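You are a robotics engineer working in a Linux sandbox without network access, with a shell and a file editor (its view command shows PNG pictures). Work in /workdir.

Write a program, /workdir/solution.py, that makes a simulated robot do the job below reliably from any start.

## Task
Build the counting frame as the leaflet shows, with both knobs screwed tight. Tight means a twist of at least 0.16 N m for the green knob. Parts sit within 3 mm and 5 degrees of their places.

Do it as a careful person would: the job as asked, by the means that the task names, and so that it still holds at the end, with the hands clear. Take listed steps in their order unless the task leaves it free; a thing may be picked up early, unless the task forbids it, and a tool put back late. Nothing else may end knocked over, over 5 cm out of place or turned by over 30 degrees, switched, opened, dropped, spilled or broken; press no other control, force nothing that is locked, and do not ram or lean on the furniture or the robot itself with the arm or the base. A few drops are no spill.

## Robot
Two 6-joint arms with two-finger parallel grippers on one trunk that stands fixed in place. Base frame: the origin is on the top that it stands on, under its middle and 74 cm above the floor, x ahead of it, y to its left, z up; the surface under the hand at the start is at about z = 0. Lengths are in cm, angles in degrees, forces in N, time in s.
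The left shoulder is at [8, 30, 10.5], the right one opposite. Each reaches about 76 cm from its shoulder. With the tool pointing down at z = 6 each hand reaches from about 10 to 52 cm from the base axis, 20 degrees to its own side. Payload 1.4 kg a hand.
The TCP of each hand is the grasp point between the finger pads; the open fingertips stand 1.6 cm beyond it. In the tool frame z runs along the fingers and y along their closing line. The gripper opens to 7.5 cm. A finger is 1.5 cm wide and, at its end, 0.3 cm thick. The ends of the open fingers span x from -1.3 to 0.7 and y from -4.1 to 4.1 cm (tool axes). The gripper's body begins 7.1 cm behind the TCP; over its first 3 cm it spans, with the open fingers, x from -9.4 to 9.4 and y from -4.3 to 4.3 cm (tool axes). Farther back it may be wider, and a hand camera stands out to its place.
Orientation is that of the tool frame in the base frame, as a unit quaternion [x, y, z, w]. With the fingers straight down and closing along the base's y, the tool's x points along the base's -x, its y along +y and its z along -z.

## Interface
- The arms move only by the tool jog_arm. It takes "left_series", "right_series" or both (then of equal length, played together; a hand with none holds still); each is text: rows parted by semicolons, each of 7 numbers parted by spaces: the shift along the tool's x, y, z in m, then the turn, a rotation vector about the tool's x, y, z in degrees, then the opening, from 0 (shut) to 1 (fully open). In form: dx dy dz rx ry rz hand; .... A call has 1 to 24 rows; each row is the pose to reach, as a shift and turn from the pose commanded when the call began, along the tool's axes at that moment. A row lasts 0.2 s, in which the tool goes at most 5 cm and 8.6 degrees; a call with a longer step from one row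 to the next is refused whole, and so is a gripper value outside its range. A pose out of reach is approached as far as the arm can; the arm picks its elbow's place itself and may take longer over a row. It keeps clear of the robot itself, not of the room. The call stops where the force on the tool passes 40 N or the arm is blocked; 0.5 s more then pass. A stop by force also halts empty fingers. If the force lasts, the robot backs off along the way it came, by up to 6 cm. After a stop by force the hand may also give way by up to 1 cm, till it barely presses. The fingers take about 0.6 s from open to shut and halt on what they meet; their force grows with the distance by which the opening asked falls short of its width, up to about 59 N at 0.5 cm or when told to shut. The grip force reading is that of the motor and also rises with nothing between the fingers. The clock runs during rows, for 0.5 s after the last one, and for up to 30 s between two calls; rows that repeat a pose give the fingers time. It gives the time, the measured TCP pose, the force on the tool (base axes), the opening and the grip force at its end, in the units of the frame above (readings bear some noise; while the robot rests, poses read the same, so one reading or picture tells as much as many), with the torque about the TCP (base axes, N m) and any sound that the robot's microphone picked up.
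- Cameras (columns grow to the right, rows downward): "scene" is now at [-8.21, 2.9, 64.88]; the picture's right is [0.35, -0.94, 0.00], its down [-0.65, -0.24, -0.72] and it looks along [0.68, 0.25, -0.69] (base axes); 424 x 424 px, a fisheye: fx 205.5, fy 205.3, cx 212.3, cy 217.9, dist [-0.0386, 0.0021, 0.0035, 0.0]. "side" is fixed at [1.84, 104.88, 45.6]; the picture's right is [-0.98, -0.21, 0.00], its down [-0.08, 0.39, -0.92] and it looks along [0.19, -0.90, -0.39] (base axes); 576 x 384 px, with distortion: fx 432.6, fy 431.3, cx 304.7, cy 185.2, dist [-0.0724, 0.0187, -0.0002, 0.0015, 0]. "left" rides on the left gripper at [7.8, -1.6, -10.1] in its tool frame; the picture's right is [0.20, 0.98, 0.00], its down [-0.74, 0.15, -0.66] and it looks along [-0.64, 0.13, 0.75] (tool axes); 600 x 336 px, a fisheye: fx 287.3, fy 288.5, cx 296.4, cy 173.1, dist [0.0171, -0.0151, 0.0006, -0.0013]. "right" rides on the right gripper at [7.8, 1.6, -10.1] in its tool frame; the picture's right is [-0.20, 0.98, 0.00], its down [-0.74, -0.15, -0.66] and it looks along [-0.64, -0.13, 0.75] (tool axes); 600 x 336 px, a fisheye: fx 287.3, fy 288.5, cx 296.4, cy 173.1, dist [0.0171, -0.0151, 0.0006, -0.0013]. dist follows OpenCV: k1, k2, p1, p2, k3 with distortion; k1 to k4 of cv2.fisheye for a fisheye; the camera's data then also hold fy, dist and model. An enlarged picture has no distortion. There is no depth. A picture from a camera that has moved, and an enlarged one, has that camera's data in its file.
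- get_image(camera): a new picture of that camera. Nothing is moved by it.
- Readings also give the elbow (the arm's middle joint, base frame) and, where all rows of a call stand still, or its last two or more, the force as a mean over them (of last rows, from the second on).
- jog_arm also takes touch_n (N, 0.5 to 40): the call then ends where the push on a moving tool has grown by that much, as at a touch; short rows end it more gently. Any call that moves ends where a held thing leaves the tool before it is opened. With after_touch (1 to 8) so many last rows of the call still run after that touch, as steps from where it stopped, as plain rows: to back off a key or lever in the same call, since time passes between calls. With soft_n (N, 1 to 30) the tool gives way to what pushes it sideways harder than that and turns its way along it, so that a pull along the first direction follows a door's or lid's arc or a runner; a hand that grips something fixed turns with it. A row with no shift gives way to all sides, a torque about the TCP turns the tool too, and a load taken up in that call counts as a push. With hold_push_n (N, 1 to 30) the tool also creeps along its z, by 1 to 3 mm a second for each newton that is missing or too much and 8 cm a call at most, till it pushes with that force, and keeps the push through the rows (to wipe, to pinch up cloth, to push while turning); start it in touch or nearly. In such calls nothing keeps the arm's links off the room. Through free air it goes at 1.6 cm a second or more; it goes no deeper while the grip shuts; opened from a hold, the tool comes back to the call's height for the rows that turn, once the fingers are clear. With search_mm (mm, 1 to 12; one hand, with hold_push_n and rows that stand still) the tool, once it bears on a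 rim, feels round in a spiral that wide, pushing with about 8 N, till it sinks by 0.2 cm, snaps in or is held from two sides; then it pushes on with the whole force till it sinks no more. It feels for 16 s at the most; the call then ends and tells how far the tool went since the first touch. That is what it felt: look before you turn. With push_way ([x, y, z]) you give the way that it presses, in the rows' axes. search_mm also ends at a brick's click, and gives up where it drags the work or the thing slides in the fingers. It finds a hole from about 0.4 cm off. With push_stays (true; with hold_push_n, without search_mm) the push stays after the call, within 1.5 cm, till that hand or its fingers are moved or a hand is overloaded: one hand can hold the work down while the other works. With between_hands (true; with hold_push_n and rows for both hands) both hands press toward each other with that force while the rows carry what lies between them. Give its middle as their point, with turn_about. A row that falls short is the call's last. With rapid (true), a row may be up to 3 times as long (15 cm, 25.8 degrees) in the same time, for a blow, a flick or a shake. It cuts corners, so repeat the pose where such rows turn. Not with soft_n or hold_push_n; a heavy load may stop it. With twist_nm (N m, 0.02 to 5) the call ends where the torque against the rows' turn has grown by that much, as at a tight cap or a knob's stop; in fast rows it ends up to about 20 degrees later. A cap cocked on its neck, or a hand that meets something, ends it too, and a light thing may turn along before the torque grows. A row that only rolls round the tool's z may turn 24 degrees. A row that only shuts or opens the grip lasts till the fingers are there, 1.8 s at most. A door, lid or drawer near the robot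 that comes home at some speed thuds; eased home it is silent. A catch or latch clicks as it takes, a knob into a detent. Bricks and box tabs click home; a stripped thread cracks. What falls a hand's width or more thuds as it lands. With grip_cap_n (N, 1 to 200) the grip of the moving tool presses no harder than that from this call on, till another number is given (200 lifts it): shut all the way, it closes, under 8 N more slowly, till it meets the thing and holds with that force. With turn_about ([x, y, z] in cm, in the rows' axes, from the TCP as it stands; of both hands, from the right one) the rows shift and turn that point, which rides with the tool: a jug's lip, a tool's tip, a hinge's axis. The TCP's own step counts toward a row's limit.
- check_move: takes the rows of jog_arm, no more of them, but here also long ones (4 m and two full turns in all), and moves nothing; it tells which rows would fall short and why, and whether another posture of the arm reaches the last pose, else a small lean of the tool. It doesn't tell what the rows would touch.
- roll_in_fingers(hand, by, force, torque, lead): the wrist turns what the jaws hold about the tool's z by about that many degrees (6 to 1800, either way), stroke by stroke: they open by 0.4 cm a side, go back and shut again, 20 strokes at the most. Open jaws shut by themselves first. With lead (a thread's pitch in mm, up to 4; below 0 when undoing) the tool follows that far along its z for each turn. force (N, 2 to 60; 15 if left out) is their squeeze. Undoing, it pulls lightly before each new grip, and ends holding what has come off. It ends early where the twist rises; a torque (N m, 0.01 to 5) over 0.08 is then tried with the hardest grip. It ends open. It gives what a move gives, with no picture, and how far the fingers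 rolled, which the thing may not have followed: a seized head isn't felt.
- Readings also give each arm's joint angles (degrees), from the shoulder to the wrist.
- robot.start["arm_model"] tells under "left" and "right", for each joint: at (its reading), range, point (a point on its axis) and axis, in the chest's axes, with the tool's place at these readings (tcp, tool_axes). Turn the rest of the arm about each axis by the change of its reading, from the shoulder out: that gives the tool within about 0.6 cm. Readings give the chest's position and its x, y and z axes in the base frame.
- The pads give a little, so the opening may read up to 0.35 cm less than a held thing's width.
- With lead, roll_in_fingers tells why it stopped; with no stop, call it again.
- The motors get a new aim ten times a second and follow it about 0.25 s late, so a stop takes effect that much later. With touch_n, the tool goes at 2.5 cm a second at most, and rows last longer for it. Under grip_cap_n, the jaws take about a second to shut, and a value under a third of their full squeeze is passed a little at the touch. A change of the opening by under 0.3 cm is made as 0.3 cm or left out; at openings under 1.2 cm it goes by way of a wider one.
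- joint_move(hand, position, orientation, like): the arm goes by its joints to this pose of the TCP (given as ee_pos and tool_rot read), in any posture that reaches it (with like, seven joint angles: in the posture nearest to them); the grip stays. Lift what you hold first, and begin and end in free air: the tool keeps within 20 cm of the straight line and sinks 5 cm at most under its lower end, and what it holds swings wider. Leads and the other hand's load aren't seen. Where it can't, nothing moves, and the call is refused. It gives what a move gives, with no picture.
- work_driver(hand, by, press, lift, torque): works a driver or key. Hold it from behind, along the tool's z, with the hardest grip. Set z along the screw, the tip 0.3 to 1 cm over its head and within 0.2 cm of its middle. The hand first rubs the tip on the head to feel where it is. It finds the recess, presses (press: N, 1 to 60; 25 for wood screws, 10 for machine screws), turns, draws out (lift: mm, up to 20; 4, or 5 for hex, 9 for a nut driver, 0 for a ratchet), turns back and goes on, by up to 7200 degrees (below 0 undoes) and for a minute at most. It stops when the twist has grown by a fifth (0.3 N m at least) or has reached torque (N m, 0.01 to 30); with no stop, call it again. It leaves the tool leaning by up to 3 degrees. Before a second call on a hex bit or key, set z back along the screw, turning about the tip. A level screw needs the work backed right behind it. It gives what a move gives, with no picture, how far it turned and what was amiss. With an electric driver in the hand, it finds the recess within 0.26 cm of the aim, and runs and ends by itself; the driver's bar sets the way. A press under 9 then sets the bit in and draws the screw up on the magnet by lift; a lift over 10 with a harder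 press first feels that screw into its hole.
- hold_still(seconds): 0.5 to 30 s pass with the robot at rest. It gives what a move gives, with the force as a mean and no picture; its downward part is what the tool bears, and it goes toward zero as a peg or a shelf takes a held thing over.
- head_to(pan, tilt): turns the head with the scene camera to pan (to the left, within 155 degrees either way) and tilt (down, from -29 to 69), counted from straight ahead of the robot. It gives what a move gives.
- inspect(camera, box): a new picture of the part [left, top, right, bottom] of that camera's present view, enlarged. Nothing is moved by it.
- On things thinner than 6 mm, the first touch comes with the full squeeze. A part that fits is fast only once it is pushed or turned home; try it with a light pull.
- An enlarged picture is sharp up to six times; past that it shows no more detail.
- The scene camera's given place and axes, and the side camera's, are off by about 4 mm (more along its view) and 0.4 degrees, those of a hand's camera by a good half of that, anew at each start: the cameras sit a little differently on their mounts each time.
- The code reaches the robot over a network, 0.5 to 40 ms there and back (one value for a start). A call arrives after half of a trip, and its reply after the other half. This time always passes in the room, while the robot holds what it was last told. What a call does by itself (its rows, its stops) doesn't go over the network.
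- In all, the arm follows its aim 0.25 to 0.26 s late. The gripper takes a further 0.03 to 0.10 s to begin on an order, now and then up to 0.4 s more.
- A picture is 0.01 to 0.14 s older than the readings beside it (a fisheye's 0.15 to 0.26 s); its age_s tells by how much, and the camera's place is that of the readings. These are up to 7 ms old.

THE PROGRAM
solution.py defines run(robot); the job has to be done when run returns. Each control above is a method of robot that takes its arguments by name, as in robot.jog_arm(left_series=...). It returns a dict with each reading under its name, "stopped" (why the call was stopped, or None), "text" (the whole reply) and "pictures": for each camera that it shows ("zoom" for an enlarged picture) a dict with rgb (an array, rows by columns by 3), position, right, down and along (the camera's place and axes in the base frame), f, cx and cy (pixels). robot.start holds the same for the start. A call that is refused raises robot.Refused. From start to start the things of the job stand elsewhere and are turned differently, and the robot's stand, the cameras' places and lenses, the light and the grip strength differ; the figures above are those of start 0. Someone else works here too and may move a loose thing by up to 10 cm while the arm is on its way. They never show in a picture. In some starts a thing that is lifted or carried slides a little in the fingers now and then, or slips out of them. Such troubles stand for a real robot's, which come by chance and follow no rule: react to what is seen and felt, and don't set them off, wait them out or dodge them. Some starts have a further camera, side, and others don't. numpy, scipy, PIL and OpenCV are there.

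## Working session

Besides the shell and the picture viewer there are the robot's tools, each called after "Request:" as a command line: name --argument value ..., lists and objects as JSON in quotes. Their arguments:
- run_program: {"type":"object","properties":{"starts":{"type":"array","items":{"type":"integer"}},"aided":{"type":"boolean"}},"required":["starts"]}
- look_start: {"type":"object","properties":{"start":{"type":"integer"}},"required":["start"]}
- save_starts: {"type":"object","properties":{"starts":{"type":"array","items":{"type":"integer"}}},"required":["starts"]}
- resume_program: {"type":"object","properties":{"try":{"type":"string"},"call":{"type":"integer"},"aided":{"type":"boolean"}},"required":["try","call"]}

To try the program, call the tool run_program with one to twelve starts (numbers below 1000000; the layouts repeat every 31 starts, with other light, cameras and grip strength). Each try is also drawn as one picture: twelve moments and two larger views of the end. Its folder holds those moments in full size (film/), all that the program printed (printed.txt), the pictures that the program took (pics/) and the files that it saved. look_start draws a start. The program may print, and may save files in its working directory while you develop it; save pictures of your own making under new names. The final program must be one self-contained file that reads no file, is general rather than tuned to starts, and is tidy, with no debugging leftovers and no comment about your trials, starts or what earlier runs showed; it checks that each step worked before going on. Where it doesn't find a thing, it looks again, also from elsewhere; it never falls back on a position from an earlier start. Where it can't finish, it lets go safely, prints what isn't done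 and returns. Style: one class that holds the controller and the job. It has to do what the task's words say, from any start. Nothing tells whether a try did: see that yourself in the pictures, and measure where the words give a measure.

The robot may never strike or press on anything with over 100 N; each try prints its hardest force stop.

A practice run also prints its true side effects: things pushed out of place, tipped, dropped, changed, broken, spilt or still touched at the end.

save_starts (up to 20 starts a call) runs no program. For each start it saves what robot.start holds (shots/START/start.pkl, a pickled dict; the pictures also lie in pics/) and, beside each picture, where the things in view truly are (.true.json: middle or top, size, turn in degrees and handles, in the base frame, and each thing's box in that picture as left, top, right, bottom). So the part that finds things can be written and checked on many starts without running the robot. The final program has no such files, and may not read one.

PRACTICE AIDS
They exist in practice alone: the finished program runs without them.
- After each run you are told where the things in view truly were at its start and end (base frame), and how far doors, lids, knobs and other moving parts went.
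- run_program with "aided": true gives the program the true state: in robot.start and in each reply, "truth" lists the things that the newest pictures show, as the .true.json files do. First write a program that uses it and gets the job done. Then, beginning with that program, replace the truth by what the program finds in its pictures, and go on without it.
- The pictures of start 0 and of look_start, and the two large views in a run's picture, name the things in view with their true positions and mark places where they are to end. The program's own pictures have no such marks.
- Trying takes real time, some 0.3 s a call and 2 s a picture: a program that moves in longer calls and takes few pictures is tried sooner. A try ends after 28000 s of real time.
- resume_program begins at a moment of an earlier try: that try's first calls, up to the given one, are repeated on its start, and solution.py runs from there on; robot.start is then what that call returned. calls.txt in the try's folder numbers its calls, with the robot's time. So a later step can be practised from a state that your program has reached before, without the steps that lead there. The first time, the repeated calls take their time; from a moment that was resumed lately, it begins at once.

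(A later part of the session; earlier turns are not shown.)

```bash
cd /workdir && cat src/a_head.py src/b_state.py src/c_motion.py
```

```text
"""Builds the counting frame: three rods, nine beads, the top rail and two knobs.

One Kalman filter holds the poses of all parts together with the errors of the
arms and cameras. It is fed with the parts' outlines as the cameras see them,
and every grip and fit is steered by it.

Lengths are in cm, angles in degrees, and poses are 4 x 4 matrices.
"""
from itertools import permutations, product

import cv2
import numpy as np
from scipy.sparse.csgraph import shortest_path
from scipy.spatial import ConvexHull
from scipy.spatial.transform import Rotation

HANDS = ('left', 'right')
JOINTS = [0, 1, 3, 4, 5, 6]             # the entries of a joint reading that move
UP = np.array([0.0, 0.0, 1.0])
FULL_OPENING = 7.5
SHOULDER = np.eye(6)[1]                 # the joint that lifts and lowers the whole arm
JOINT_MARGIN = np.array([4, 4, 4, 3.5, 8, 4])
SEAT = np.array([-0.25, 0.0, 0.9])      # where on the pads a part is held, in the tool's frame
PLAY = np.array([0.2, 0.15, 0.12, 0.15, 0.2, 0.25])     # by which a joint may differ from its reading from move to move
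STIFFNESS = np.array([80, 80, 80, 10, 10, 10])          # of the joints, in N m to the radian
DELAY = np.array([0, 0, 0, 0.42, 0.42, 0.42])           # the rows by which the wrist's joints follow later than the others
FREE = np.inf
PARKED = np.array([-140.0, 15, 62, 80, 90, 0])          # swung back, out of the head's view of the table
WAITING = np.array([-65.0, 0, 62, 84, 90, 0])           # swung aside with a part, but still over the table
SLIDE = np.array([0.4, 0.03, 0.4, 0.5, 4, 0.5])     # by which a part may slide and turn between the pads
NUDGE = np.array([1.2, 1.2, 0, 0, 0, 4])            # by which a thing may have been pushed and still be followed
CREEP = [0.1, 0.1, 0, 0, 0, 0.4]        # by which the base moves as it is worked on
LIFT = 3.2                              # by which a part is lifted clear of where it stood
BODY_BALLS = 19                         # of the balls that cover a hand, the first so many cover all but its fingers
CHART_STEP = 0.25                       # cm to a pixel on a plan of the table
MAST = np.array([(-0.6 - 0.13 * z, 0, z, 3.4) for z in range(11, 50, 3)])      # as balls

# The parts. The base's x runs from the "2" hole to the "4" hole, with the digits on its -y side.
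PLATE_TOP = 2.8
HOLE_FLOOR = 0.7
POST_X = 9.8
POST_TOP = 15.8
STUD_TOP = 18.6
ROD_LENGTH = 16.0
HOLDER_PITCH = 4.5
HOLDER_FLOOR = 0.5
HOLDER_TOP = 2.5
TRAY_FLOOR = 0.5
BEAD_HEIGHT = 2.6
BEAD_RADIUS = 1.6
THREADED = 1.7                          # how far a bead is led down its rod
RAIL_HEIGHT = 1.7
KNOB_HEIGHT = 2.4
THREAD_PITCH = 0.1
THREAD_ANGLE = 2160                     # through which a knob turns from its first thread to its seat
TIGHT = 0.26                            # N m over the idle reading: the task's 0.16, with a margin
KNOB_SEATED = POST_TOP + RAIL_HEIGHT + KNOB_HEIGHT / 2
KNOB_STARTED = KNOB_SEATED + THREAD_PITCH * THREAD_ANGLE / 360
ROWS = (('red', 2, -5.0), ('yellow', 3, 0.0), ('blue', 4, 5.0))     # colour, beads, x of the hole
COLOURS = ('red', 'yellow', 'blue')
LACQUERS = COLOURS + ('green',)
PLACES = ([('rod', x, HOLE_FLOOR) for _, _, x in ROWS]               # kind, x and z, in the leaflet's order
          + [(colour, x, PLATE_TOP + (i + 0.5) * BEAD_HEIGHT) for colour, count, x in ROWS for i in range(count)]
          + [('rail', 0.0, POST_TOP)] + [('knob', x, KNOB_STARTED) for x in (-POST_X, POST_X)])


def unit(v):
    v = np.asarray(v, float)
    return v / (np.linalg.norm(v, axis=-1, keepdims=True) + 1e-12)


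def turn(vector):
    """The rotation matrix of a rotation vector."""
    return Rotation.from_rotvec(vector, degrees=True).as_matrix()


def turn_vector(matrix):
    return Rotation.from_matrix(matrix).as_rotvec(degrees=True)


def pose(position=(0, 0, 0), rotation=np.eye(3)):
    position, rotation = np.asarray(position, float), np.asarray(rotation, float)
    result = np.zeros(np.broadcast_shapes(position.shape[:-1], rotation.shape[:-2]) + (4, 4))
    result[..., :3, :3], result[..., :3, 3], result[..., 3, 3] = rotation, position, 1
    return result


def upright(position, yaw=0.0):
    return pose(position, turn(np.multiply.outer(yaw, UP)))


def inverse(frame):
    return np.linalg.inv(frame)


def carry(frame, points):
    """Points of a frame (or of each of several frames), given in its parent's."""
    points = np.asarray(points, float)
    origin = frame[..., :3, 3] if points.ndim == 1 else frame[..., None, :3, 3]
    return points @ np.swapaxes(frame[..., :3, :3], -1, -2) + origin


def heading(vector):
    return np.degrees(np.arctan2(vector[..., 1], vector[..., 0]))


def lean(frame):
    """The angle between a frame's z and the vertical."""
    return np.degrees(np.arccos(np.clip(frame[2, 2], -1, 1)))


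def twists(frame):
    """The twists, as columns, of unit shifts along and unit turns about a frame's axes."""
    axes = frame[:3, :3]
    rate = np.radians(axes)
    return np.block([[axes, np.cross(frame[:3, 3], rate.T).T], [np.zeros((3, 3)), rate]])


def tool_rotation(azimuth, tilt):
    """Fingers down, then tilted outward toward the azimuth; they close on a level line."""
    azimuth, tilt = np.broadcast_arrays(azimuth, tilt)
    angles = np.stack([azimuth, -tilt], -1)
    return Rotation.from_euler('ZY', angles, degrees=True).as_matrix() @ np.diag([-1.0, 1.0, -1.0])


def solid(points, paint=None):
    """A convex solid. One with a paint is tracked by its outline; a flat one is a face of another, or a hole's mouth."""
    points = np.array(points, float)
    planes = np.unique(ConvexHull(points).equations.round(4), axis=0)
    low, high = points.min(0), points.max(0)
    return dict(points=points, planes=planes, paint=paint, middle=(low + high) / 2, half=(high - low) / 2,
                flat=high[2] - low[2] < 0.05)


def block(half_x, half_y, foot, top, paint=None):
    return solid([(x, y, z) for x in (-half_x, half_x) for y in (-half_y, half_y) for z in (foot, top)], paint)


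def lathe(profile, paint=None, x=0.0, sides=24):
    """A turned solid from its (radius, z) profile."""
    angles = np.linspace(0, 2 * np.pi, sides, endpoint=False)
    scale = 1 + (np.pi / sides) ** 2 / 3
    return solid([(x + scale * r * np.cos(a), scale * r * np.sin(a), z) for r, z in profile for a in angles], paint)


def finger(side):
    """A finger as two convex pieces, with its pad in the plane y = 0."""
    cuts = ((1.6, -0.65, 0.45, 0.0, 0.28), (-1.3, -2.9, 0.7, 0.04, 0.65),
            (-4.3, -5.2, 0.93, 0.1, 1.9), (-7.0, -7.3, 1.1, 0.15, 2.4))     # z, x range, y range
    rings = [[(x, side * y, z) for x in (x0, x1) for y in (y0, y1)] for z, x0, x1, y0, y1 in cuts]
    return [solid(rings[0] + rings[1], 'dark'), solid(rings[1] + rings[2] + rings[3])]


def bead(paint):
    angles = np.linspace(-1, 1, 13) * np.arcsin(BEAD_HEIGHT / 2 / BEAD_RADIUS)
    return [lathe(BEAD_RADIUS * np.column_stack([np.cos(angles), np.sin(angles)]), paint)]


SHAPES = {
    'base': [block(11.8, 4.0, foot, PLATE_TOP, 'wood') for foot in (0, PLATE_TOP - 0.02)]
    + [lathe([(0.9, PLATE_TOP), (0.9, POST_TOP - 0.12), (0.78, POST_TOP)], 'wood', x) for x in (-POST_X, POST_X)]
    + [lathe([(0.29, POST_TOP), (0.29, STUD_TOP - 0.08), (0.22, STUD_TOP)], 'steel', x) for x in (-POST_X, POST_X)]
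    + [lathe([(0.55, PLATE_TOP - 0.12), (0.55, PLATE_TOP - 0.1)], 'hole', x) for _, _, x in ROWS],
    'rod': [lathe([(0.35, 0), (0.5, 0.15), (0.5, ROD_LENGTH - 0.15), (0.35, ROD_LENGTH)], 'wood')],
    'rail': [block(11.8, 1.6, foot, RAIL_HEIGHT, 'wood') for foot in (0, RAIL_HEIGHT - 0.02)]
    + [lathe([(0.36, RAIL_HEIGHT - 0.12), (0.36, RAIL_HEIGHT - 0.1)], 'hole', x) for x in (-POST_X, POST_X)],
    'knob': [lathe([(0.88, -1.2), (1.25, -0.72), (1.37, 0.2), (1.23, 0.78), (0.77, 1.16), (0.3, 1.22)], 'green')],
    'red': bead('red'), 'yellow': bead('yellow'), 'blue': bead('blue'),
    'holder': [block(7.0, 3.3, 0, HOLDER_TOP)],
    'tray': [block(11.25, 11.25, 0, TRAY_FLOOR)],
    'leaflet': [block(1.0, 22.0, 0, 31)],
    'finger+': finger(1), 'finger-': finger(-1),
    'palm': [solid([(x, y, z) for x in (-9, 0) for y in (-4.5, 4.5) for z in (-10, -6.9)])],
    'footing': [block(4.9, 4.9, 0, 9.2)]        # the room that the mast's foot and the arms' feet claim
    + [solid([(x, side * y, z) for x in (1.5, 10.4) for y in (18, 42) for z in (0, 6.7)]) for side in (-1, 1)],
    'mount': [],
}


def lattice(xs, ys, zs):
    return np.array([(x, y, z) for x in xs for y in ys for z in zs], float)


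def circle(radius, z, count):
    angles = np.linspace(0, 2 * np.pi, count, endpoint=False)
    return np.column_stack([radius * np.cos(angles), radius * np.sin(angles), np.full(count, z)])


def pattern(paint, rest, yaws, least, spread, inside, *outside):
    """What a thing looks like at rest on the table: points that show its paint, and points round it that do not.

    A find counts from the least fit on, and has the given spread.
    """
    outside = np.vstack(outside)
    weights = np.append(np.full(len(inside), 1 / len(inside)), np.full(len(outside), -1 / len(outside)))
    return dict(paint=paint, rest=rest, yaws=yaws, least=least, spread=spread,
                points=np.vstack([inside, outside]), weights=weights)


def ball_pattern(paint, radius, height):
    return pattern(paint, pose(height * UP), [0], 0.5, [1, 1, 0, 0, 0, 0],
                   np.vstack([circle(0.75 * radius, height, 12), circle(0.45 * radius, height, 6)]),
                   circle(1.7 * radius, height, 12))


def base_pattern(*fitted):
    return pattern('wood', pose(), range(0, 180, 4), 0.3, [1, 1, 0, 0, 0, 3],
                   np.vstack([lattice(LENGTHWISE, [-3.5, 0, 3.5], [1.4]), lattice([-POST_X, POST_X], [0], [8, 11, 14]), *fitted]),
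                   lattice(LENGTHWISE, [-5.8, 5.8], [1.4]), lattice([-13.6, 13.6], [-3, -1, 1, 3], [1.4]))


LEAFLET_REST = pose(rotation=turn([0, 30, 0]))
LENGTHWISE = np.linspace(-11, 11, 9)
PATTERNS = {
    'leaflet': pattern('white', LEAFLET_REST, range(-60, 61, 4), 0.6, [0] * 6,
                       carry(LEAFLET_REST, np.vstack([lattice([0], np.linspace(-20, 20, 9), [0.7, 2]), lattice([0], [-20.5, 20.5], [4, 7, 10, 13])])),
                       lattice([-1.5], np.linspace(-20, 20, 9), [0]), carry(LEAFLET_REST, lattice([0], [-23, 23], [1, 4, 7, 10]))),
    'base': base_pattern(), 'frame': base_pattern(lattice(LENGTHWISE, [-1, 0, 1], [POST_TOP + RAIL_HEIGHT])),
    'rail': pattern('wood', pose(), range(0, 180, 3), 0.7, [1, 1, 0, 0, 0, 3], lattice(LENGTHWISE, [-1.2, 1.2], [0.85]),
                    lattice(LENGTHWISE, [-2.9, 2.9], [0.85]), lattice([-13.1, 13.1], [-1, 0, 1], [0.85])),
    'rod': pattern('wood', pose(HOLDER_FLOOR * UP), range(0, 360, 30), 0.75, [1, 1, 0, 2, 2, 0],
                   np.linspace([0, -0.2, 3.2], [0, 0.2, 15.8], 12),
                   lattice([0], [-1.4, 1.4], [4, 7, 10, 13, 16]), lattice([0], [0], [0, 0.8, 17.7, 18.5])),
    'knob': ball_pattern('green', 1.3, KNOB_HEIGHT / 2),
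    **{colour: ball_pattern(colour, BEAD_RADIUS, TRAY_FLOOR + BEAD_HEIGHT / 2) for colour in COLOURS},
}
STOCK = {'leaflet': 1, 'base': 1, 'rail': 1, 'rod': 3, **{colour: count for colour, count, _ in ROWS}, 'knob': 2}


def grips(*holds):
    """Tool poses in a part's frame, each from the x and z of the spot held and the tool's tilt."""
    xs, zs, tilts = np.array(holds, float).T
    return pose(np.column_stack([xs, 0 * xs, zs]), tool_rotation(0, tilts)) @ pose(-SEAT)


# How each kind of part is handled: its width in the fingers, the opening to come with, its play on the base,
# the turns about its z that leave it the same, and the grips to choose from.
BALL_TILTS = (-35, -27, -15, 0, 8, 14, 20, 27, 35, 43)
HANDLING = {
    'base': dict(width=1.7, opening=4.0, spins=[0], grips=np.vstack([
        upright([x, 0, 0], azimuth) @ grips((0, 12.5, 14), (0, 12.5, 26))
        for x in (-POST_X, POST_X) for azimuth in range(0, 360, 20)])),
    'rod': dict(width=0.9, opening=3.0, play=[0.03, 0.03, 0.03, 0.7, 0.7, 0], spins=range(0, 360, 15), grips=grips(
        (0, 14, 14), (0, 12.5, 8), (0, 12.5, 14), (0, 12.5, 20), (0, 11, 26), (0, 14, 26), (0, 12.5, 35))),
    'rail': dict(width=3.1, opening=5.2, play=[0.03, 0.03, 0.05, 0, 0, 0.2], spins=[0, 180],
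                 grips=grips(*[(x, 1.3, tilt) for x in (0, -5, 5) for tilt in (14, 20, 27, 35, 43)])),
    'knob': dict(width=2.65, opening=4.6, play=[0.02, 0.02, 0.1, 0, 0, 0], spins=range(0, 360, 15),
                 grips=grips(*[(0, 0.2, tilt) for tilt in BALL_TILTS])),
    **{colour: dict(width=3.05, opening=4.8, play=[0.1, 0.1, 0.05, 0, 0, 0], spins=range(0, 360, 15),
                    grips=grips(*[(0, 0, tilt) for tilt in BALL_TILTS])) for colour in COLOURS},
}


class FrameBuilder:
    """The controller and the job."""

    def __init__(self, robot):
        self.robot = robot
        self.random = np.random.default_rng(0)
        self.cov = np.zeros((0, 0))     # of all errors that the filter estimates
        self.slots = {}                 # where a thing's errors are in cov
        self.things = {}                # name: kind, parent, pose in the parent's frame
        self.adrift = set()             # things in the filter that are being looked for anew
        self.tight = set()              # the x of each post whose knob is tight
        self.turned = {-POST_X: 0, POST_X: 0}       # how far the knob on each post has been turned
        self.setbacks = 0               # troubles since the last step that worked
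        self.arms = {}
        self.lenses = {}
        self.head = np.eye(4)           # the scene camera's pose as the robot gives it
        self.reading = robot.start
        self.put('trunk', 'mount', np.eye(4), [0, 0, 0, 1.2, 1.5, 0])
        self.things['footing'] = dict(kind='footing', parent=None, pose=np.eye(4))
        for hand in HANDS:
            self.add_arm(hand)
        self.take_reading(robot.start)
        for eye in ('scene',) + HANDS:
            self.add_camera(eye)

    # ---- The estimated state -------------------------------------------------------------

    def reserve(self, name, spread):
        if name not in self.slots:
            self.slots[name] = len(self.cov) + np.arange(6)
            self.cov = np.pad(self.cov, (0, 6))
        slot = self.slots[name]
        self.cov[slot, :] = self.cov[:, slot] = 0
        self.cov[slot, slot] = np.square(spread)

    def add_arm(self, hand):
        model = self.reading['arm_model'][hand]
        chest = np.array(self.reading['chest position'])
        axes, points = unit(np.array(model['axis'])[JOINTS]), np.array(model['point'])[JOINTS] + chest
        screws = np.zeros((6, 4, 4))
        screws[:, :3, :3] = np.cross(np.eye(3)[None], axes[:, None])
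        screws[:, :3, 3] = np.cross(points, axes)
        tool = pose(np.array(model['tcp']) + chest, turn(turn_vector(np.array(model['tool_axes']).T)))
        limits = np.array(model['range'])[JOINTS]
        self.arms[hand] = dict(
            axes=axes, points=points, screws=screws, tool=tool, at=np.array(model['at'])[JOINTS],
< truncated lines 300-363 >
...t]
            if name in self.things:
                self.things[name]['pose'] = self.things[name]['pose'] @ pose(step[:3], turn(step[3:]))
            elif name[0] in HANDS:
                self.arms[name[0]][name[1]] = self.arms[name[0]][name[1]] + step

    def attach(self, name, parent):
        """From now on a thing moves with another."""
        own = self.where(name)
        link = np.eye(len(self.cov))
        link[self.slots[name]] = np.linalg.solve(twists(own), self.sway(name) - self.sway(parent))
        self.cov = link @ self.cov @ link.T
        self.things[name].update(parent=parent, pose=inverse(self.where(parent)) @ own)

    def pin(self, name, point, other, place, spread):
        """Tells the filter that a point of a thing lies at a place of another, along the axes given a spread."""
        frame, point = self.where(other), carry(self.where(name), point)
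        known = np.isfinite(spread)
        sway = self.sway(name) - self.sway(other)
        rates = (frame[:3, :3].T @ (sway[:3] + np.cross(sway[3:].T, point).T))[known]
        gain = self.cov @ rates.T @ np.linalg.inv(rates @ self.cov @ rates.T + np.diag(np.square(spread)[known]))
        self.correct(gain @ (place - carry(inverse(frame), point))[known])
        self.cov -= gain @ rates @ self.cov

    def doubt(self, name, other, point):
        """The spread, along x, y and z, of one thing's place against another's at a point."""
        sway = self.sway(name) - self.sway(other)
        shift = sway[:3] + np.cross(sway[3:].T, point).T
        return np.sqrt(np.abs(np.diag(shift @ self.cov @ shift.T)))

    def named(self, *kinds):
        return [name for name, thing in self.things.items() if thing['kind'] in kinds]

    def loose(self, *kinds):
        return [name for name in self.named(*kinds) if self.things[name]['parent'] != 'base']

    def fitted(self, *kinds, x=None):
        """The parts of some kinds, or of any, that are on the base; with an x, those at that hole or post."""
        return [name for name in self.named(*(kinds or HANDLING)) if self.things[name]['parent'] == 'base'
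                and (x is None or abs(self.things[name]['pose'][0, 3] - x) < 2)]

    def vacant(self):
        """The places on the base that are still empty."""
        return [(kind, x, z) for kind, x, z in PLACES
                if all(abs(self.things[name]['pose'][2, 3] - z) > 1.2 for name in self.fitted(kind, x=x))]

    def put_on_base(self, name, kind, x, z):
        self.put(name, kind, pose([x, 0, z]), HANDLING[kind]['play'], 'base')

    def spare_name(self, kind):
        if STOCK[kind] == 1:
            return kind
        return next(name for name in (f'{kind} {i + 1}' for i in range(STOCK[kind])) if name not in self.things)

    def carrying(self):
        return any(arm['held'] for arm in self.arms.values())

    def snapshot(self):
        return (self.cov.copy(), {name: dict(thing) for name, thing in self.things.items()},
                {hand: (arm['bias'], arm['play']) for hand, arm in self.arms.items()})

    def restore(self, snapshot):
        self.cov, self.things = snapshot[0].copy(), {name: dict(thing) for name, thing in snapshot[1].items()}
        for hand, arm in self.arms.items():
            arm['bias'], arm['play'] = snapshot[2][hand]

    # ---- Kinematics ----------------------------------------------------------------------

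    def chain(self, hand, angles):
        """How each link has moved from its pose in the arm's model."""
        arm = self.arms[hand]
        change = np.radians(angles - arm['at'])[..., None, None]
        links = np.eye(4) + np.sin(change) * arm['screws'] + (1 - np.cos(change)) * (arm['screws'] @ arm['screws'])
        links[..., 0, :, :] = self.where(hand + ' mount') @ links[..., 0, :, :]
        for i in range(1, 6):
            links[..., i, :, :] = links[..., i - 1, :, :] @ links[..., i, :, :]
        return links

    def joint_axes(self, hand, links):
        arm = self.arms[hand]
        rotations = links[..., :3, :3]
        return ((rotations @ arm['axes'][..., None])[..., 0],
                (rotations @ arm['points'][..., None])[..., 0] + links[..., :3, 3])

    def tool_pose(self, hand, angles):
        return self.chain(hand, angles)[..., 5, :, :] @ self.arms[hand]['tool']

    def motor_pose(self, hand, angles):
        """The tool pose that the robot reads, or is to be given, for its motors' angles."""
        return inverse(self.where(hand + ' mount')) @ self.tool_pose(hand, angles)

    def motor_angles(self, hand, reading, seed):
        return self.solve(hand, self.where(hand + ' mount') @ reading, seed)[0][0]

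    def solve(self, hand, poses, seed=None):
        """Joint angles for tool poses, and their distance from the joints' limits (below 0: out of reach)."""
        arm = self.arms[hand]
        poses = np.reshape(poses, (-1, 4, 4))
        if seed is None:
            bearing = heading(poses[:, :3, 3] - arm['points'][0])
            roll = (heading(poses[:, :3, 1]) - 90 - bearing + 180) % 360 - 180
            seed = np.tile([0.0, 10, 90, 60, 90, 0], (len(poses), 1))
            seed[:, 0], seed[:, 5] = bearing * arm['axes'][0, 2], roll * arm['axes'][5, 2]
        angles = np.array(np.broadcast_to(seed, (len(poses), 6)), float)
        weights = np.array([1, 1, 1, 20, 20, 20.0])
        for _ in range(30):
            links = self.chain(hand, angles)
            now = links[:, 5] @ arm['tool']
            axes, points = self.joint_axes(hand, links)
            error = weights * np.hstack([poses[:, :3, 3] - now[:, :3, 3], np.radians(
                turn_vector(poses[:, :3, :3] @ now[:, :3, :3].transpose(0, 2, 1)))])
            if np.abs(error).max() < 1e-3:
                break
            rates = weights * np.concatenate([np.cross(axes, now[:, None, :3, 3] - points), axes], 2)
            step = np.degrees(np.linalg.solve(rates @ rates.transpose(0, 2, 1) + 0.5 * np.eye(6),
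                                              rates @ error[..., None])[..., 0])
            angles += step * np.minimum(1, 25 / (np.abs(step).max(1, keepdims=True) + 1e-9))
        motors = angles - arm['bias']
        margin = np.minimum(motors - arm['low'], arm['high'] - motors).min(1)
        return angles, np.where(np.abs(error).max(1) < 0.02, margin, -99.0)

    # ---- Motion --------------------------------------------------------------------------

    def read_pose(self, hand):
        return pose(self.reading[hand + '_ee_pos'], Rotation.from_quat(self.reading[hand + '_tool_rot']).as_matrix())

    def width(self, hand):
        return self.reading[hand + '_gripper_width']

    def take_reading(self, reply, moved=None):
        self.reading = reply
        for hand, arm in self.arms.items():
            # The TCP is read more finely than the joints, so it sets their last digit.
            coarse = np.array(reply[hand + '_joint angles'])[JOINTS]
            position = reply[hand + '_ee_pos']
            angles = self.motor_angles(hand, pose(position, self.motor_pose(hand, coarse)[:3, :3]), coarse)
            if hand == moved:
                # A joint that has moved has taken up its play anew.
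                kept = 0.94 * np.exp(-np.abs(angles - arm['angles']) / 8)
                slot = self.slots[hand, 'play']
                self.cov[slot, :] *= kept[:, None]
                self.cov[:, slot] *= kept
                self.cov[slot, slot] += PLAY ** 2 * (1 - kept ** 2)
                arm['play'] = arm['play'] * kept
            arm['angles'] = angles
            for kind, side in (('finger+', 0.5), ('finger-', -0.5)):
                self.things[f'{hand} {kind}']['pose'] = pose([0, side * self.width(hand), 0])

    def send(self, hand, commands, rest=1, **options):
        """Plays commanded tool poses as rows."""
        arm, poses = self.arms[hand], []
        for goal in commands:
            last = poses[-1] if poses else arm['command']
            step = inverse(last) @ goal
            shift, vector = step[:3, 3], turn_vector(step[:3, :3])
            count = int(max(np.linalg.norm(shift) / 4.8, np.linalg.norm(vector) / 8.3)) + 1
            poses += [last @ pose(shift * i / count, turn(vector * i / count)) for i in range(1, count + 1)]
        poses += [poses[-1]] * rest
        while poses:
            steps = inverse(arm['command']) @ np.array(poses[:24])
            vectors = turn_vector(steps[:, :3, :3])
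            count = int(np.argmax(np.append(np.linalg.norm(vectors, axis=1) > 150, True)))
            rows = np.column_stack([steps[:, :3, 3] / 100, vectors, np.full(len(steps), arm['opening'] / FULL_OPENING)])
            text = '; '.join(' '.join(f'{value:.6f}' for value in row) for row in rows[:count])
            reply = self.robot.jog_arm(**{hand + '_series': text}, **options)
            self.take_reading(reply, hand)
            arm['command'], poses = poses[count - 1], poses[count:]
            cut_short = reply['stopped'] or 'out of reach' in reply['text']
            if cut_short:
                self.halt(hand)
            self.check_load(hand)
            if reply['stopped'] or cut_short and poses:
                raise RuntimeError(f'the {hand} hand was stopped')

    def halt(self, hand):
        """Commands the pose that the hand has. Rows count from the commanded pose, and a stop leaves that in doubt."""
        self.arms[hand].update(command=self.read_pose(hand), way=np.zeros(6))
        position, orientation, angles = (self.reading[f'{hand}_{key}'] for key in ('ee_pos', 'tool_rot', 'joint angles'))
        self.take_reading(self.robot.joint_move(hand=hand, position=position, orientation=orientation, like=angles), hand)

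    def check_load(self, hand):
        name = self.arms[hand]['held']
        if name and self.width(hand) < 0.6 * HANDLING[self.things[name]['kind']]['width']:
            self.release(hand)
            raise RuntimeError(f'the {name} has slipped out of the {hand} hand')

    def friction(self, hand, angles, push=0):
        """By how much each joint trails its command, and how far it gives under the arm's weight and a downward push."""
        links = self.chain(hand, angles)
        axes, points = self.joint_axes(hand, links)
        reach = ((points[2] + points[3]) / 2 - points[1]) @ np.cross(axes[1], UP)
        torques = -push * np.cross(axes, carry(links[5] @ self.arms[hand]['tool'], SEAT) - points)[:, 2] / 100
        return (np.array([0.41, 0.43 + 0.042 * abs(reach), 0.94, 0.93, 0.82, 0.76]),
                np.array([0, -0.01 * reach, -0.2, 0, -0.05, 0]) + self.arms[hand]['trim'] + np.degrees(torques / STIFFNESS))

    def follow(self, hand, path, ease=False, push=0, **options):
        """Moves through true joint angles, pushing down with a force; each command leads its joint by its lag."""
        arm = self.arms[hand]
        path = np.vstack([arm['angles'], np.reshape(path, (-1, 6)) - arm['bias'] - arm['play']])
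        if ease:
            path = np.vstack([path[:-1], path[-2] + np.outer([0.5, 0.8, 0.95, 1], path[-1] - path[-2])])
        mark, commands = arm['angles'].copy(), []
        for angles in path[1:]:
            moved = np.abs(angles - mark) > 0.15
            arm['way'], mark = np.where(moved, np.sign(angles - mark), arm['way']), np.where(moved, angles, mark)
            lag, sag = self.friction(hand, angles, push)
            commands.append(angles + sag + arm['way'] * lag)
        steps = np.diff(np.vstack([path, path[-1]]), axis=0)
        commands = np.vstack([commands + DELAY * (steps[:-1] + steps[1:]) / 2, commands[-1]])
        self.send(hand, self.motor_pose(hand, commands), 0, **options)

    def levers(self, hand, point):
        """How far a point that the hand carries goes for a degree of each joint."""
        axes, points = self.joint_axes(hand, self.chain(hand, self.true_angles(hand)))
        return np.radians(np.cross(axes, point - points))

    def astray(self, hand, posture, points):
        """How far carried points are off the arc on which the shoulder takes them to a posture."""
        error = (posture - self.true_angles(hand)) * (1 - SHOULDER)
        return max(np.linalg.norm(np.cross(error @ levers, unit(levers[1])))
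                   for levers in (self.levers(hand, point) for point in points))

    def settle(self, hand, posture, points, within):
        """Rocks all joints but the shoulder into a posture with a dying swing, which friction cannot hold up."""
        arm = self.arms[hand]
        levers = self.levers(hand, np.mean(points, axis=0))
        signs = np.array([1, 0, 1, -1, -np.sign(levers[0] @ levers[4]), 1])
        swing = np.append(np.linspace(3.2, 0.9, 12) * (-1.0) ** np.arange(12), 0)
        start = arm['angles']
        for _ in range(4):
            if self.astray(hand, posture, points) < within and not arm['way'].any():
                break
            wanted = np.where(SHOULDER, start, posture - arm['bias'] - arm['play'])
            lag, sag = self.friction(hand, wanted)
            arm['way'] = np.zeros(6)
            self.send(hand, self.motor_pose(hand, wanted + sag + np.outer(swing, signs * lag)), 0)
            arm['trim'] = np.clip(arm['trim'] + 0.6 * (wanted - arm['angles']) * (1 - SHOULDER), -0.5, 0.5)

    def nod(self, hand, angle):
        """Turns the shoulder alone to a true angle. Returns how far short of it the TCP has stopped, downward."""
        arm = self.arms[hand]
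        command = self.motor_angles(hand, arm['command'], arm['angles'])
        change = angle - self.true_angles(hand)[1]
        lag, sag = self.friction(hand, arm['angles'])
        lever = np.linalg.norm(self.levers(hand, self.where(hand)[:3, 3])[1])
        commands = np.tile(command, (int(abs(change) * lever / 0.4) + 1, 1))
        commands[:, 1] = arm['angles'][1] + sag[1] + np.sign(change) * lag[1] + np.linspace(0, change, len(commands) + 1)[1:]
        self.send(hand, self.motor_pose(hand, commands))
        return (angle - self.true_angles(hand)[1]) * lever

    def line(self, hand, goal, step):
        """True joint angles along the straight way from here to a tool pose."""
        start = self.where(hand)
        shift, vector = goal[:3, 3] - start[:3, 3], turn_vector(goal[:3, :3] @ start[:3, :3].T)
        count = int(max(np.linalg.norm(shift) / step, np.linalg.norm(vector) / (3 * step))) + 1
        part = np.arange(1, count + 1)[:, None] / count
        poses = pose(start[:3, 3] + part * shift, turn(part * vector) @ start[:3, :3])
        path, margins = self.solve(hand, poses, self.true_angles(hand))
        if margins.min() < -2.5:
            raise RuntimeError(f'the {hand} hand cannot reach {goal[:3, 3].round(1)}')
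        return path

    def glide(self, hand, goal, step=0.8):
        self.follow(hand, self.line(hand, goal, step))

    def set_opening(self, hand, opening):
        self.arms[hand]['opening'] = opening
        self.send(hand, [self.arms[hand]['command']], 0)
```

```bash
cd /workdir && sed -n 42,115p src/b_state.py
```

```text
        screws[:, :3, 3] = np.cross(points, axes)
        tool = pose(np.array(model['tcp']) + chest, turn(turn_vector(np.array(model['tool_axes']).T)))
        limits = np.array(model['range'])[JOINTS]
        self.arms[hand] = dict(
            axes=axes, points=points, screws=screws, tool=tool, at=np.array(model['at'])[JOINTS],
            low=limits[:, 0] + JOINT_MARGIN, high=limits[:, 1] - JOINT_MARGIN,
            bias=np.zeros(6), play=np.zeros(6), angles=np.array(model['at'])[JOINTS],
            command=self.read_pose(hand), way=np.zeros(6), trim=np.zeros(6), opening=FULL_OPENING, held=None,
            engaged=False)
        self.put(hand + ' mount', 'mount', np.eye(4), [2, 2, 2, 0.3, 0.3, 0.2], 'trunk')
        self.reserve((hand, 'bias'), [0.8, 1.0, 1.0, 2.5, 2.0, 2.0])
        self.reserve((hand, 'play'), PLAY)
        self.pin(hand, [0, 0, 0], None, tool[:3, 3], [0.4] * 3)         # in sum, the errors shift the TCP but little
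        for kind in ('finger+', 'finger-', 'palm'):
            self.things[f'{hand} {kind}'] = dict(kind=kind, parent=hand, pose=np.eye(4))

    def add_camera(self, eye):
        view = self.make_view(eye, self.robot.start['pictures'][eye])
        self.lenses[eye] = {key: view[key] for key in ('focal', 'centre', 'fisheye', 'size', 'tint')}
        if eye == 'scene':
            self.head = view['given']
            self.put(eye + ' eye', 'mount', np.eye(4), [0.3, 0.3, 0.5, 0.35, 0.35, 0.35], 'head')
        else:
            mount = self.arms[eye]['mount'] = inverse(self.motor_pose(eye, self.arms[eye]['angles'])) @ view['given']
            self.put(eye + ' eye', 'mount', mount, [0.17, 0.17, 0.25, 0.2, 0.2, 0.2], eye)

    def put(self, name, kind, local, spread, parent=None):
        """Enters a thing anew, with the spread of its shift and turn in its own axes."""
        self.things[name] = dict(kind=kind, parent=parent, pose=local)
        self.reserve(name, spread)

    def loosen(self, name, spread, frame=None):
        """Lets a thing have shifted and turned by about so much, in its own or another frame."""
        own = self.where(name)
        link = np.linalg.solve(twists(own), twists(own if frame is None else frame)) * spread
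        self.cov[np.ix_(self.slots[name], self.slots[name])] += link @ link.T

    def where(self, name):
        """The estimated true pose of a thing or of a hand's TCP."""
        if name is None:
            return np.eye(4)
        if name == 'head':
            return self.head
        if name in HANDS:
            return self.tool_pose(name, self.true_angles(name))
        thing = self.things[name]
        return self.where(thing['parent']) @ thing['pose']

    def true_angles(self, hand):
        arm = self.arms[hand]
        return arm['angles'] + arm['bias'] + arm['play']

    def sway(self, name):
        """The twist that each of the filter's errors gives to a thing."""
        result = np.zeros((6, len(self.cov)))
        if name in HANDS:
            result = self.sway(name + ' mount')
            axes, points = self.joint_axes(name, self.chain(name, self.true_angles(name)))
            for part in ('bias', 'play'):
                result[:, self.slots[name, part]] = np.radians(np.hstack([np.cross(points, axes), axes]).T)
        elif name in self.things:
            result = self.sway(self.things[name]['parent'])
            if name in self.slots:
                result[:, self.slots[name]] = twists(self.where(name))
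        return result

    def correct(self, errors):
        for name, slot in self.slots.items():
            step = errors[slot]
            if name in self.things:
                self.things[name]['pose'] = self.things[name]['pose'] @ pose(step[:3], turn(step[3:]))
            elif name[0] in HANDS:
                self.arms[name[0]][name[1]] = self.arms[name[0]][name[1]] + step
```

```bash
cd /workdir && cat src/d_vision.py
```

```text
    # ---- Pictures ------------------------------------------------------------------------

    def make_view(self, eye, picture):
        rgb = picture['rgb'].astype(np.float32)
        axes = np.array([picture['right'], picture['down'], picture['along']]).T
        red, green, blue = np.log(cv2.GaussianBlur(rgb, (0, 0), 0.8) + 12).transpose(2, 0, 1)
        greenness, warmth = 2 * green - red - blue, red - blue
        if eye in self.lenses:
            tint = self.lenses[eye]['tint']
        else:
            grey = (np.abs(greenness) < 0.12) & (warmth < 0.08) & (warmth > -0.3) & (green > 3.9)
            tint = float(np.median(greenness[grey])) if grey.sum() > 500 else 0.0
        return dict(eye=eye, rgb=rgb, sharp=cv2.GaussianBlur(rgb, (0, 0), 0.7), soft=cv2.GaussianBlur(rgb, (0, 0), 3.5),
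                    given=pose(picture['position'], turn(turn_vector(axes))),
                    focal=np.array([picture['f'], picture.get('fy', picture['f'])]),
                    centre=np.array([picture['cx'], picture['cy']]), size=np.array(rgb.shape[1::-1]),
                    fisheye=picture['dist'] if picture.get('model') == 'fisheye' else None,
                    tint=tint, greenness=greenness - tint, warmth=warmth, level=green, paints={})

    def picture(self, eye, points=None):
        """A new view from a camera: all of it, or enlarged round some points."""
        if points is None:
            picture = self.robot.get_image(camera=eye)['pictures'][eye]
        else:
            lens = self.lenses[eye]
            pixels = self.project(lens, self.where(eye + ' eye'), np.reshape(points, (-1, 3)))
            pixels = np.clip(pixels, 0, lens['size'])
            half = np.clip(np.ptp(pixels, axis=0).max() / 2 + 10, lens['size'].max() / 12, lens['size'].min() / 2 - 1)
            middle = np.clip((pixels.min(0) + pixels.max(0)) / 2, half, lens['size'] - half)
            box = [int(value) for value in np.concatenate([middle - half, middle + half])]
            picture = self.robot.inspect(camera=eye, box=box)['pictures']['zoom']
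        view = self.make_view(eye, picture)
        if eye == 'scene':
            self.head = view['given']
        else:
            arm = self.arms[eye]
            arm['angles'] = self.motor_angles(eye, view['given'] @ inverse(arm['mount']), arm['angles'])
        return view

    def turn_head(self, point):
        offset = np.asarray(point) - self.head[:3, 3]
        pan, tilt = heading(offset), np.degrees(np.arctan2(-offset[2], np.hypot(*offset[:2])))
        if unit(offset) @ self.head[:3, 2] < np.cos(np.radians(12)):
            self.take_reading(self.robot.head_to(pan=float(pan), tilt=float(min(tilt, 68))))
            self.take_reading(self.robot.hold_still(seconds=0.5))
            self.picture('scene')
            self.loosen('scene eye', [0.02, 0.02, 0.02, 0.03, 0.03, 0.03])

    def head_view(self, points):
        self.turn_head((np.min(points, axis=0) + np.max(points, axis=0)) / 2)
        return self.picture('scene', points)

    @staticmethod
    def project(lens, camera, points):
        local = (points - camera[:3, 3]) @ camera[:3, :3]
        if lens['fisheye'] is None:
            return lens['centre'] + lens['focal'] * local[..., :2] / np.maximum(local[..., 2:], 1e-3)
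        radius = np.linalg.norm(local[..., :2], axis=-1, keepdims=True) + 1e-9
        angle = np.arctan2(radius, local[..., 2:])
        bent = angle * np.polyval(np.append(lens['fisheye'][::-1], 1), np.minimum(angle ** 2, 2))
        return lens['centre'] + lens['focal'] * local[..., :2] / radius * bent

    @staticmethod
    def sample(image, pixels):
        grid = pixels.reshape(-1, pixels.shape[-2], 2).astype(np.float32)
        values = cv2.remap(image, grid, None, cv2.INTER_LINEAR, borderMode=cv2.BORDER_REPLICATE)
        return values.reshape(pixels.shape[:-1] + image.shape[2:])

    @staticmethod
    def paint_map(view, paint):
        """How well each pixel's colour fits a paint, from 0 to 1."""
        if paint not in view['paints']:
            def rise(values, low, high):
                return np.clip((values - low) / (high - low), 0, 1)
            green, warm, level = view['greenness'], view['warmth'], view['level']
            view['paints'][paint] = {
                'wood': lambda: rise(green, 0.0, 0.07) * rise(green, 0.38, 0.24) * rise(warm - np.maximum(green, 0.1), -0.02, 0.09),
                'red': lambda: rise(green, -0.2, -0.4) * rise(warm, 0.15, 0.4),
                'yellow': lambda: rise(green, 0.2, 0.4) * rise(warm, 0.3, 0.6),
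                'blue': lambda: rise(warm, -0.3, -0.55),
                'green': lambda: rise(green, 0.2, 0.45) * rise(warm, 0.35, 0.15),
                'dark': lambda: rise(np.abs(green), 0.25, 0.12) * rise(warm, 0.3, 0.15) * rise(level, 5.1, 4.8),
                'steel': lambda: rise(np.abs(green), 0.25, 0.12) * rise(warm, 0.2, 0.05),
                'hole': lambda: rise(cv2.blur(level, (45, 45)) - level, 0.1, 0.4),
                'white': lambda: rise(np.abs(green), 0.12, 0.06) * rise(warm, 0.2, 0.1) * rise(level, 4.6, 4.85),
            }[paint]().astype(np.float32)
        return view['paints'][paint]

    # ---- Tracking by outlines ------------------------------------------------------------

    def placed_solids(self):
        frames = {name: self.where(name) for name in self.things}
        return [(name, frames[name], part) for name, thing in self.things.items() for part in SHAPES[thing['kind']]]

    @staticmethod
    def hidden(eye, points, solids, owners):
        """Which points lie behind one of the solids, other than the one that they belong to."""
        result = np.zeros(len(points), bool)
        rays = points - eye
        lengths = np.linalg.norm(rays, axis=1)
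        for index, (_, frame, part) in enumerate(solids):
            if part['flat']:
                continue
            middle = carry(frame, part['middle']) - eye
            near = np.linalg.norm(np.cross(rays, middle), axis=1) < (np.linalg.norm(part['half']) + 0.2) * lengths
            near = np.flatnonzero(near & ~result & (owners != index))
            planes = part['planes']
            room = 0.06 - planes[:, :3] @ carry(inverse(frame), eye) - planes[:, 3]
            slopes = rays[near] @ frame[:3, :3] @ planes[:, :3].T + 1e-9
            enter = np.where(slopes < 0, room / slopes, 0).max(1)
            leave = np.where(slopes > 0, room / slopes, 9).min(1)
            result[near] = (enter < leave) & (enter < 1)
        return result

    def behind_arms(self, eye, points):
        """Which points lie behind an arm or the body of a hand."""
        balls = np.vstack([np.hstack([limbs, tool[:, :BODY_BALLS]])[0]
                           for limbs, tool in (self.arm_balls(hand, self.true_angles(hand)) for hand in HANDS)])
        centres, radii = balls[:, :3] - eye, balls[:, 3]
        squares, along = np.sum(centres ** 2, axis=1), unit(points - eye) @ centres.T
        between = (along > 0) & (along < np.linalg.norm(points - eye, axis=1)[:, None]) & (squares > (radii + 3) ** 2)
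        return np.any(between & (squares - along ** 2 < radii ** 2), axis=1)

    def outline(self, view, names, spacing=5):
        """Points on the visible outlines of things, with their outward directions and their owners."""
        camera = self.where(view['eye'] + ' eye')
        eye = camera[:3, 3]
        solids = self.placed_solids()
        found = [np.zeros((0, 7))]
        for index, (name, frame, part) in enumerate(solids):
            if name not in names or part['paint'] is None:
                continue
            corners = carry(frame, part['points'])
            rays = unit(corners - eye)
            ahead = unit(rays.mean(0))
            if (rays @ ahead).min() < 0.1 or (rays @ camera[:3, 2]).max() < 0.3:
                continue
            across = unit(np.cross(ahead, [0.31, 0.53, 0.79]))
            flat = rays @ np.array([across, np.cross(ahead, across)]).T / (rays @ ahead)[:, None]
            ring = cv2.convexHull((1000 * flat).astype(np.float32), returnPoints=False)[:, 0]
            after = np.roll(ring, -1)
            run = np.append(0, np.cumsum(np.linalg.norm(rays[after] - rays[ring], axis=1))) * view['focal'][0]
            count = int(np.clip(run[-1] / spacing, 12, 1500))
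            at = np.interp((np.arange(count) + 0.5) * run[-1] / count, run, np.arange(len(run)))
            side = at.astype(int)
            first, second = corners[ring[side]], corners[after[side]]
            weight = (at - side) / np.linalg.norm(second - eye, axis=1)
            weight /= weight + (1 - at + side) / np.linalg.norm(first - eye, axis=1)
            outward = unit(np.cross(first - eye, second - eye))
            outward *= -np.sign(outward @ ahead)[:, None]
            found.append(np.column_stack([first + weight[:, None] * (second - first), outward, np.full(count, index)]))
        found = np.vstack(found)
        pixels = self.project(view, camera, found[:, :3])
        found = found[np.all((pixels > 4) & (pixels < view['size'] - 5), axis=1)
                      & (unit(found[:, :3] - eye) @ camera[:3, 2] > 0.45)]
        owners = found[:, 6].astype(int)
        edge = dict(points=found[:, :3], outward=found[:, 3:6], owners=owners,
                    names=np.array([name for name, _, _ in solids])[owners],
                    paints=np.array([str(part['paint']) for _, _, part in solids])[owners])
        nearer = 0.5 * np.array([part['flat'] for _, _, part in solids])[owners, None] * unit(eye - edge['points'])
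        seen = ~self.hidden(eye, edge['points'] + nearer, solids, owners) & ~self.behind_arms(eye, edge['points'])
        return {key: values[seen] for key, values in edge.items()}

    def linearise(self, view, edge):
        """The outline's pixels, their outward normals, and how the filter's errors would move them."""
        camera, points = self.where(view['eye'] + ' eye'), edge['points']
        pixels = self.project(view, camera, points)
        slopes = np.stack([(self.project(view, camera, points + 1e-4 * axis) - pixels) * 1e4 for axis in np.eye(3)], 2)
        along = unit((slopes @ np.cross(edge['outward'], points - camera[:3, 3])[..., None])[..., 0])
        normals = np.column_stack([-along[:, 1], along[:, 0]])
        normals *= np.sign(np.einsum('ni,nij,nj->n', normals, slopes, edge['outward']))[:, None]
        by_twist = np.concatenate([slopes, np.cross(points[:, None], slopes)], 2)
        flow = np.zeros((len(points), 2, len(self.cov)))
        own = self.sway(view['eye'] + ' eye')
        for name in set(edge['names']):
            flow[edge['names'] == name] = by_twist[edge['names'] == name] @ (self.sway(name) - own)
        return pixels, normals, flow

    def paint_at(self, view, paints, pixels):
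        """The fit of each outline point's paint at its row of pixels."""
        values = np.zeros(pixels.shape[:-1], np.float32)
        for paint in set(paints):
            values[paints == paint] = self.sample(self.paint_map(view, paint), pixels[paints == paint])
        return values

    def search(self, view, names, root):
        """Tries out many likely errors and returns those under which the outlines fit the colours best."""
        edge = self.outline(view, names)
        if len(edge['points']) < 8:
            return np.zeros(len(root))
        chosen = self.random.permutation(len(edge['points']))[:350]
        edge = {key: values[chosen] for key, values in edge.items()}
        pixels, normals, flow = self.linearise(view, edge)
        _, sizes, modes = np.linalg.svd(flow.reshape(-1, len(root)) @ root, full_matrices=False)
        sizes = sizes / np.sqrt(len(pixels))
        modes = root @ modes[:min(8, np.sum(sizes > 1.2))].T
        count = modes.shape[1]
        if not count:
            return np.zeros(len(root))
        moves = (flow @ modes).astype(np.float32)
        best, spread = np.zeros((1, count)), 1.4 * (sizes[:count] / sizes[0]) ** 0.5
        for scale in (1, 0.5, 0.25, 0.12, 0.06):
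            tries = best[self.random.integers(len(best), size=700)]
            tries = np.vstack([best, tries + self.random.normal(size=tries.shape) * scale * spread])
            shifted = pixels[:, None] + (moves @ tries.T.astype(np.float32)).transpose(0, 2, 1)
            step = max(2.5, 0.25 * scale * sizes[0]) * normals[:, None]
            fit = self.paint_at(view, edge['paints'], shifted - step) - self.paint_at(view, edge['paints'], shifted + step)
            score = 60 * fit.mean(0) - 0.5 * np.sum(tries ** 2, axis=1)
            best, spread = tries[np.argsort(-score)[:12]], 1.4 * (sizes[0] / sizes[:count]) ** 0.5
        return modes @ best[0]

    def find_edges(self, view, edge, pixels, normals, reach, size):
        """Along each normal, the offset of the likeliest edge and how far it can be trusted."""
        offsets = np.arange(-np.ceil(reach.max()) - 1, np.ceil(reach.max()) + 1.1, 0.5)

        def line(shift):
            return pixels[:, None] + (offsets + shift)[..., None] * normals[:, None]

        along = 1.5 * np.column_stack([-normals[:, 1], normals[:, 0]])[:, None]
        sharp, soft = (sum(self.sample(image, line(0.5) + side * along) - self.sample(image, line(-0.5) + side * along)
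                           for side in (-1, 0, 1)) / 3 for image in (view['sharp'], view['soft']))
        change = sharp - soft
        change = 2.5 * change - 1.5 * change.mean(2, keepdims=True)
        strength = 1.35 * np.linalg.norm(change, axis=2) / (self.sample(view['soft'], line(0)).mean((1, 2))[:, None] + 20)
        strength *= np.sum(sharp * (sharp - soft), axis=2) > 0
        # Lacquer mirrors the room at its rim and shows its colour only farther in.
        rim = np.where(np.isin(edge['paints'], LACQUERS), 0.2 * size, 0)[:, None]
        inside = np.max([self.paint_at(view, edge['paints'], line(-depth)) for depth in (2, 2 + rim / 2, 3 + rim)], axis=0)
        paint = (inside * (1 - 0.6 * self.paint_at(view, edge['paints'], line(3))))[:, 1:-1]
        before, peak, after = strength[:, :-2], strength[:, 1:-1], strength[:, 2:]
        trust = (peak >= before) * (peak > after) * peak ** 2 / (peak ** 2 + 0.07 ** 2) * paint
        offsets = offsets[1:-1]
        pick = np.arange(len(pixels)), np.argmax(trust * peak ** 0.3 * np.exp(-(offsets / reach[:, None]) ** 2), axis=1)
        bend = np.minimum(before[pick] - 2 * peak[pick] + after[pick], -1e-6)
        return offsets[pick[1]] + np.clip(0.25 * (before[pick] - after[pick]) / bend, -0.5, 0.5), trust[pick]

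    def track(self, view, names=None):
        """Updates the filter from the outlines in a view. Returns the share of each outline that was found."""
        if names is None:
            names = [name for name in self.things if name in self.slots]
        values, vectors = np.linalg.eigh(self.cov)
        root = (vectors * np.sqrt(np.abs(values)))[:, values > 1e-7]
        total = self.search(view, names, root)
        self.correct(total)
        support, count = {}, root.shape[1]
        for reach in (10, 7, 5, 3.5, 2.5, 2.5):
            edge = self.outline(view, names)
            if len(edge['points']) < 8:
                break
            pixels, normals, flow = self.linearise(view, edge)
            rates = np.einsum('ni,nij->nj', normals, flow)
            eye = self.where(view['eye'] + ' eye')[:3, 3]
            size = view['focal'][0] / np.linalg.norm(edge['points'] - eye, axis=1)       # pixels to the cm
            scale = max(1, np.median(size) / 35)
            reach = np.minimum(np.maximum(4 * np.linalg.norm(rates @ root, axis=1), 3.5 * scale), reach * scale)
            offsets, trust = self.find_edges(view, edge, pixels, normals, reach, size)
            offsets += rates @ total
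            # In any one view, each solid may look a little too large or small, and a little shifted.
            quirks = np.column_stack([np.hypot(0.35, 0.015 * size), normals * np.hypot(0.15, 0.015 * size)[:, None]])
            owned = edge['owners'][:, None] == np.unique(edge['owners'])
            design = np.hstack([rates @ root, (owned[:, :, None] * quirks[:, None]).reshape(len(pixels), -1)])
            misfit = offsets - rates @ total
            for _ in range(3):
                weights = trust / (1 + (misfit / (0.45 * reach)) ** 2) ** 2
                weighted = design.T * (weights / (0.7 ** 2 + (0.03 * size) ** 2))
                information = weighted @ design + np.eye(len(weighted))
                solution = np.linalg.solve(information, weighted @ offsets)
                misfit = offsets - design @ solution
            self.correct(root @ solution[:count] - total)
            total = root @ solution[:count]
            self.cov = root @ np.linalg.inv(information)[:count, :count] @ root.T
            support = {str(name): (float(weights[edge['names'] == name].mean()), int(np.sum(edge['names'] == name)))
                       for name in set(edge['names'])}
        return support

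    def explain(self, views, names, scales):
        """Tracks some views under each guess at which of some things has moved, and how far, and keeps the best guess.

        Returns the thing that has moved, if any, and the support for each.
        """
        before, best = self.snapshot(), (-1,)
        for moved, scale in [(None, 0), *product(names, scales)]:
            self.restore(before)
            if moved and self.things[moved]['parent'] in HANDS:
                self.loosen(moved, scale * SLIDE, self.where(self.things[moved]['parent']) @ pose(SEAT))
            elif moved:
                self.loosen(moved, scale ** 0.5 * NUDGE)
            supports, pooled = [self.track(view) for view in views], {}
            for name in names:
                shares, counts = np.minimum([support.get(name, (0, 0)) for support in supports], 60).T
                pooled[name] = shares @ counts / max(counts.sum(), 1), counts.sum()
            score = sum(self.belief(*found) for found in pooled.values()) - 0.07 * scale ** 0.5
            if score > best[0]:
                best = (score, moved, pooled, self.snapshot())
        self.restore(best[3])
        return best[1:3]

    @staticmethod
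    def belief(share, count):
        """The share of an outline that was found, drawn toward a middling one where few points are in view."""
        return (share * count + 0.4 * 8) / (count + 8)

    def shows(self, view, name):
        """Tracks a view and tells whether a thing is plain to see in it."""
        share, count = self.track(view).get(name, (0, 0))
        return count >= 6 and share > 0.3

    def watch(self, hand, *names):
        """Makes sure of some things with a hand's camera, and with the head's too where that leaves a doubt."""
        if 'base' in names:
            self.loosen('base', CREEP)
        view, before = self.picture(hand), self.snapshot()
        moved, support = self.explain([view], names, [1])
        doubtful = [name for name in names if name == moved or support[name][0] < 0.3 or support[name][1] < 20]
        if doubtful:
            self.restore(before)
            views = [self.head_view(np.vstack([self.corners(name) for name in doubtful])), view]
            before = self.snapshot()
            support = self.explain(views, names, [1, 3])[1]
            for name in names:
                if self.belief(*support[name]) < 0.23 and self.things[name]['parent'] not in HANDS:
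                    self.restore(before)
                    raise RuntimeError(f'the {name} is not where it was')

    def corners(self, name):
        return carry(self.where(name), np.vstack([part['points'] for part in SHAPES[self.things[name]['kind']]]))
```

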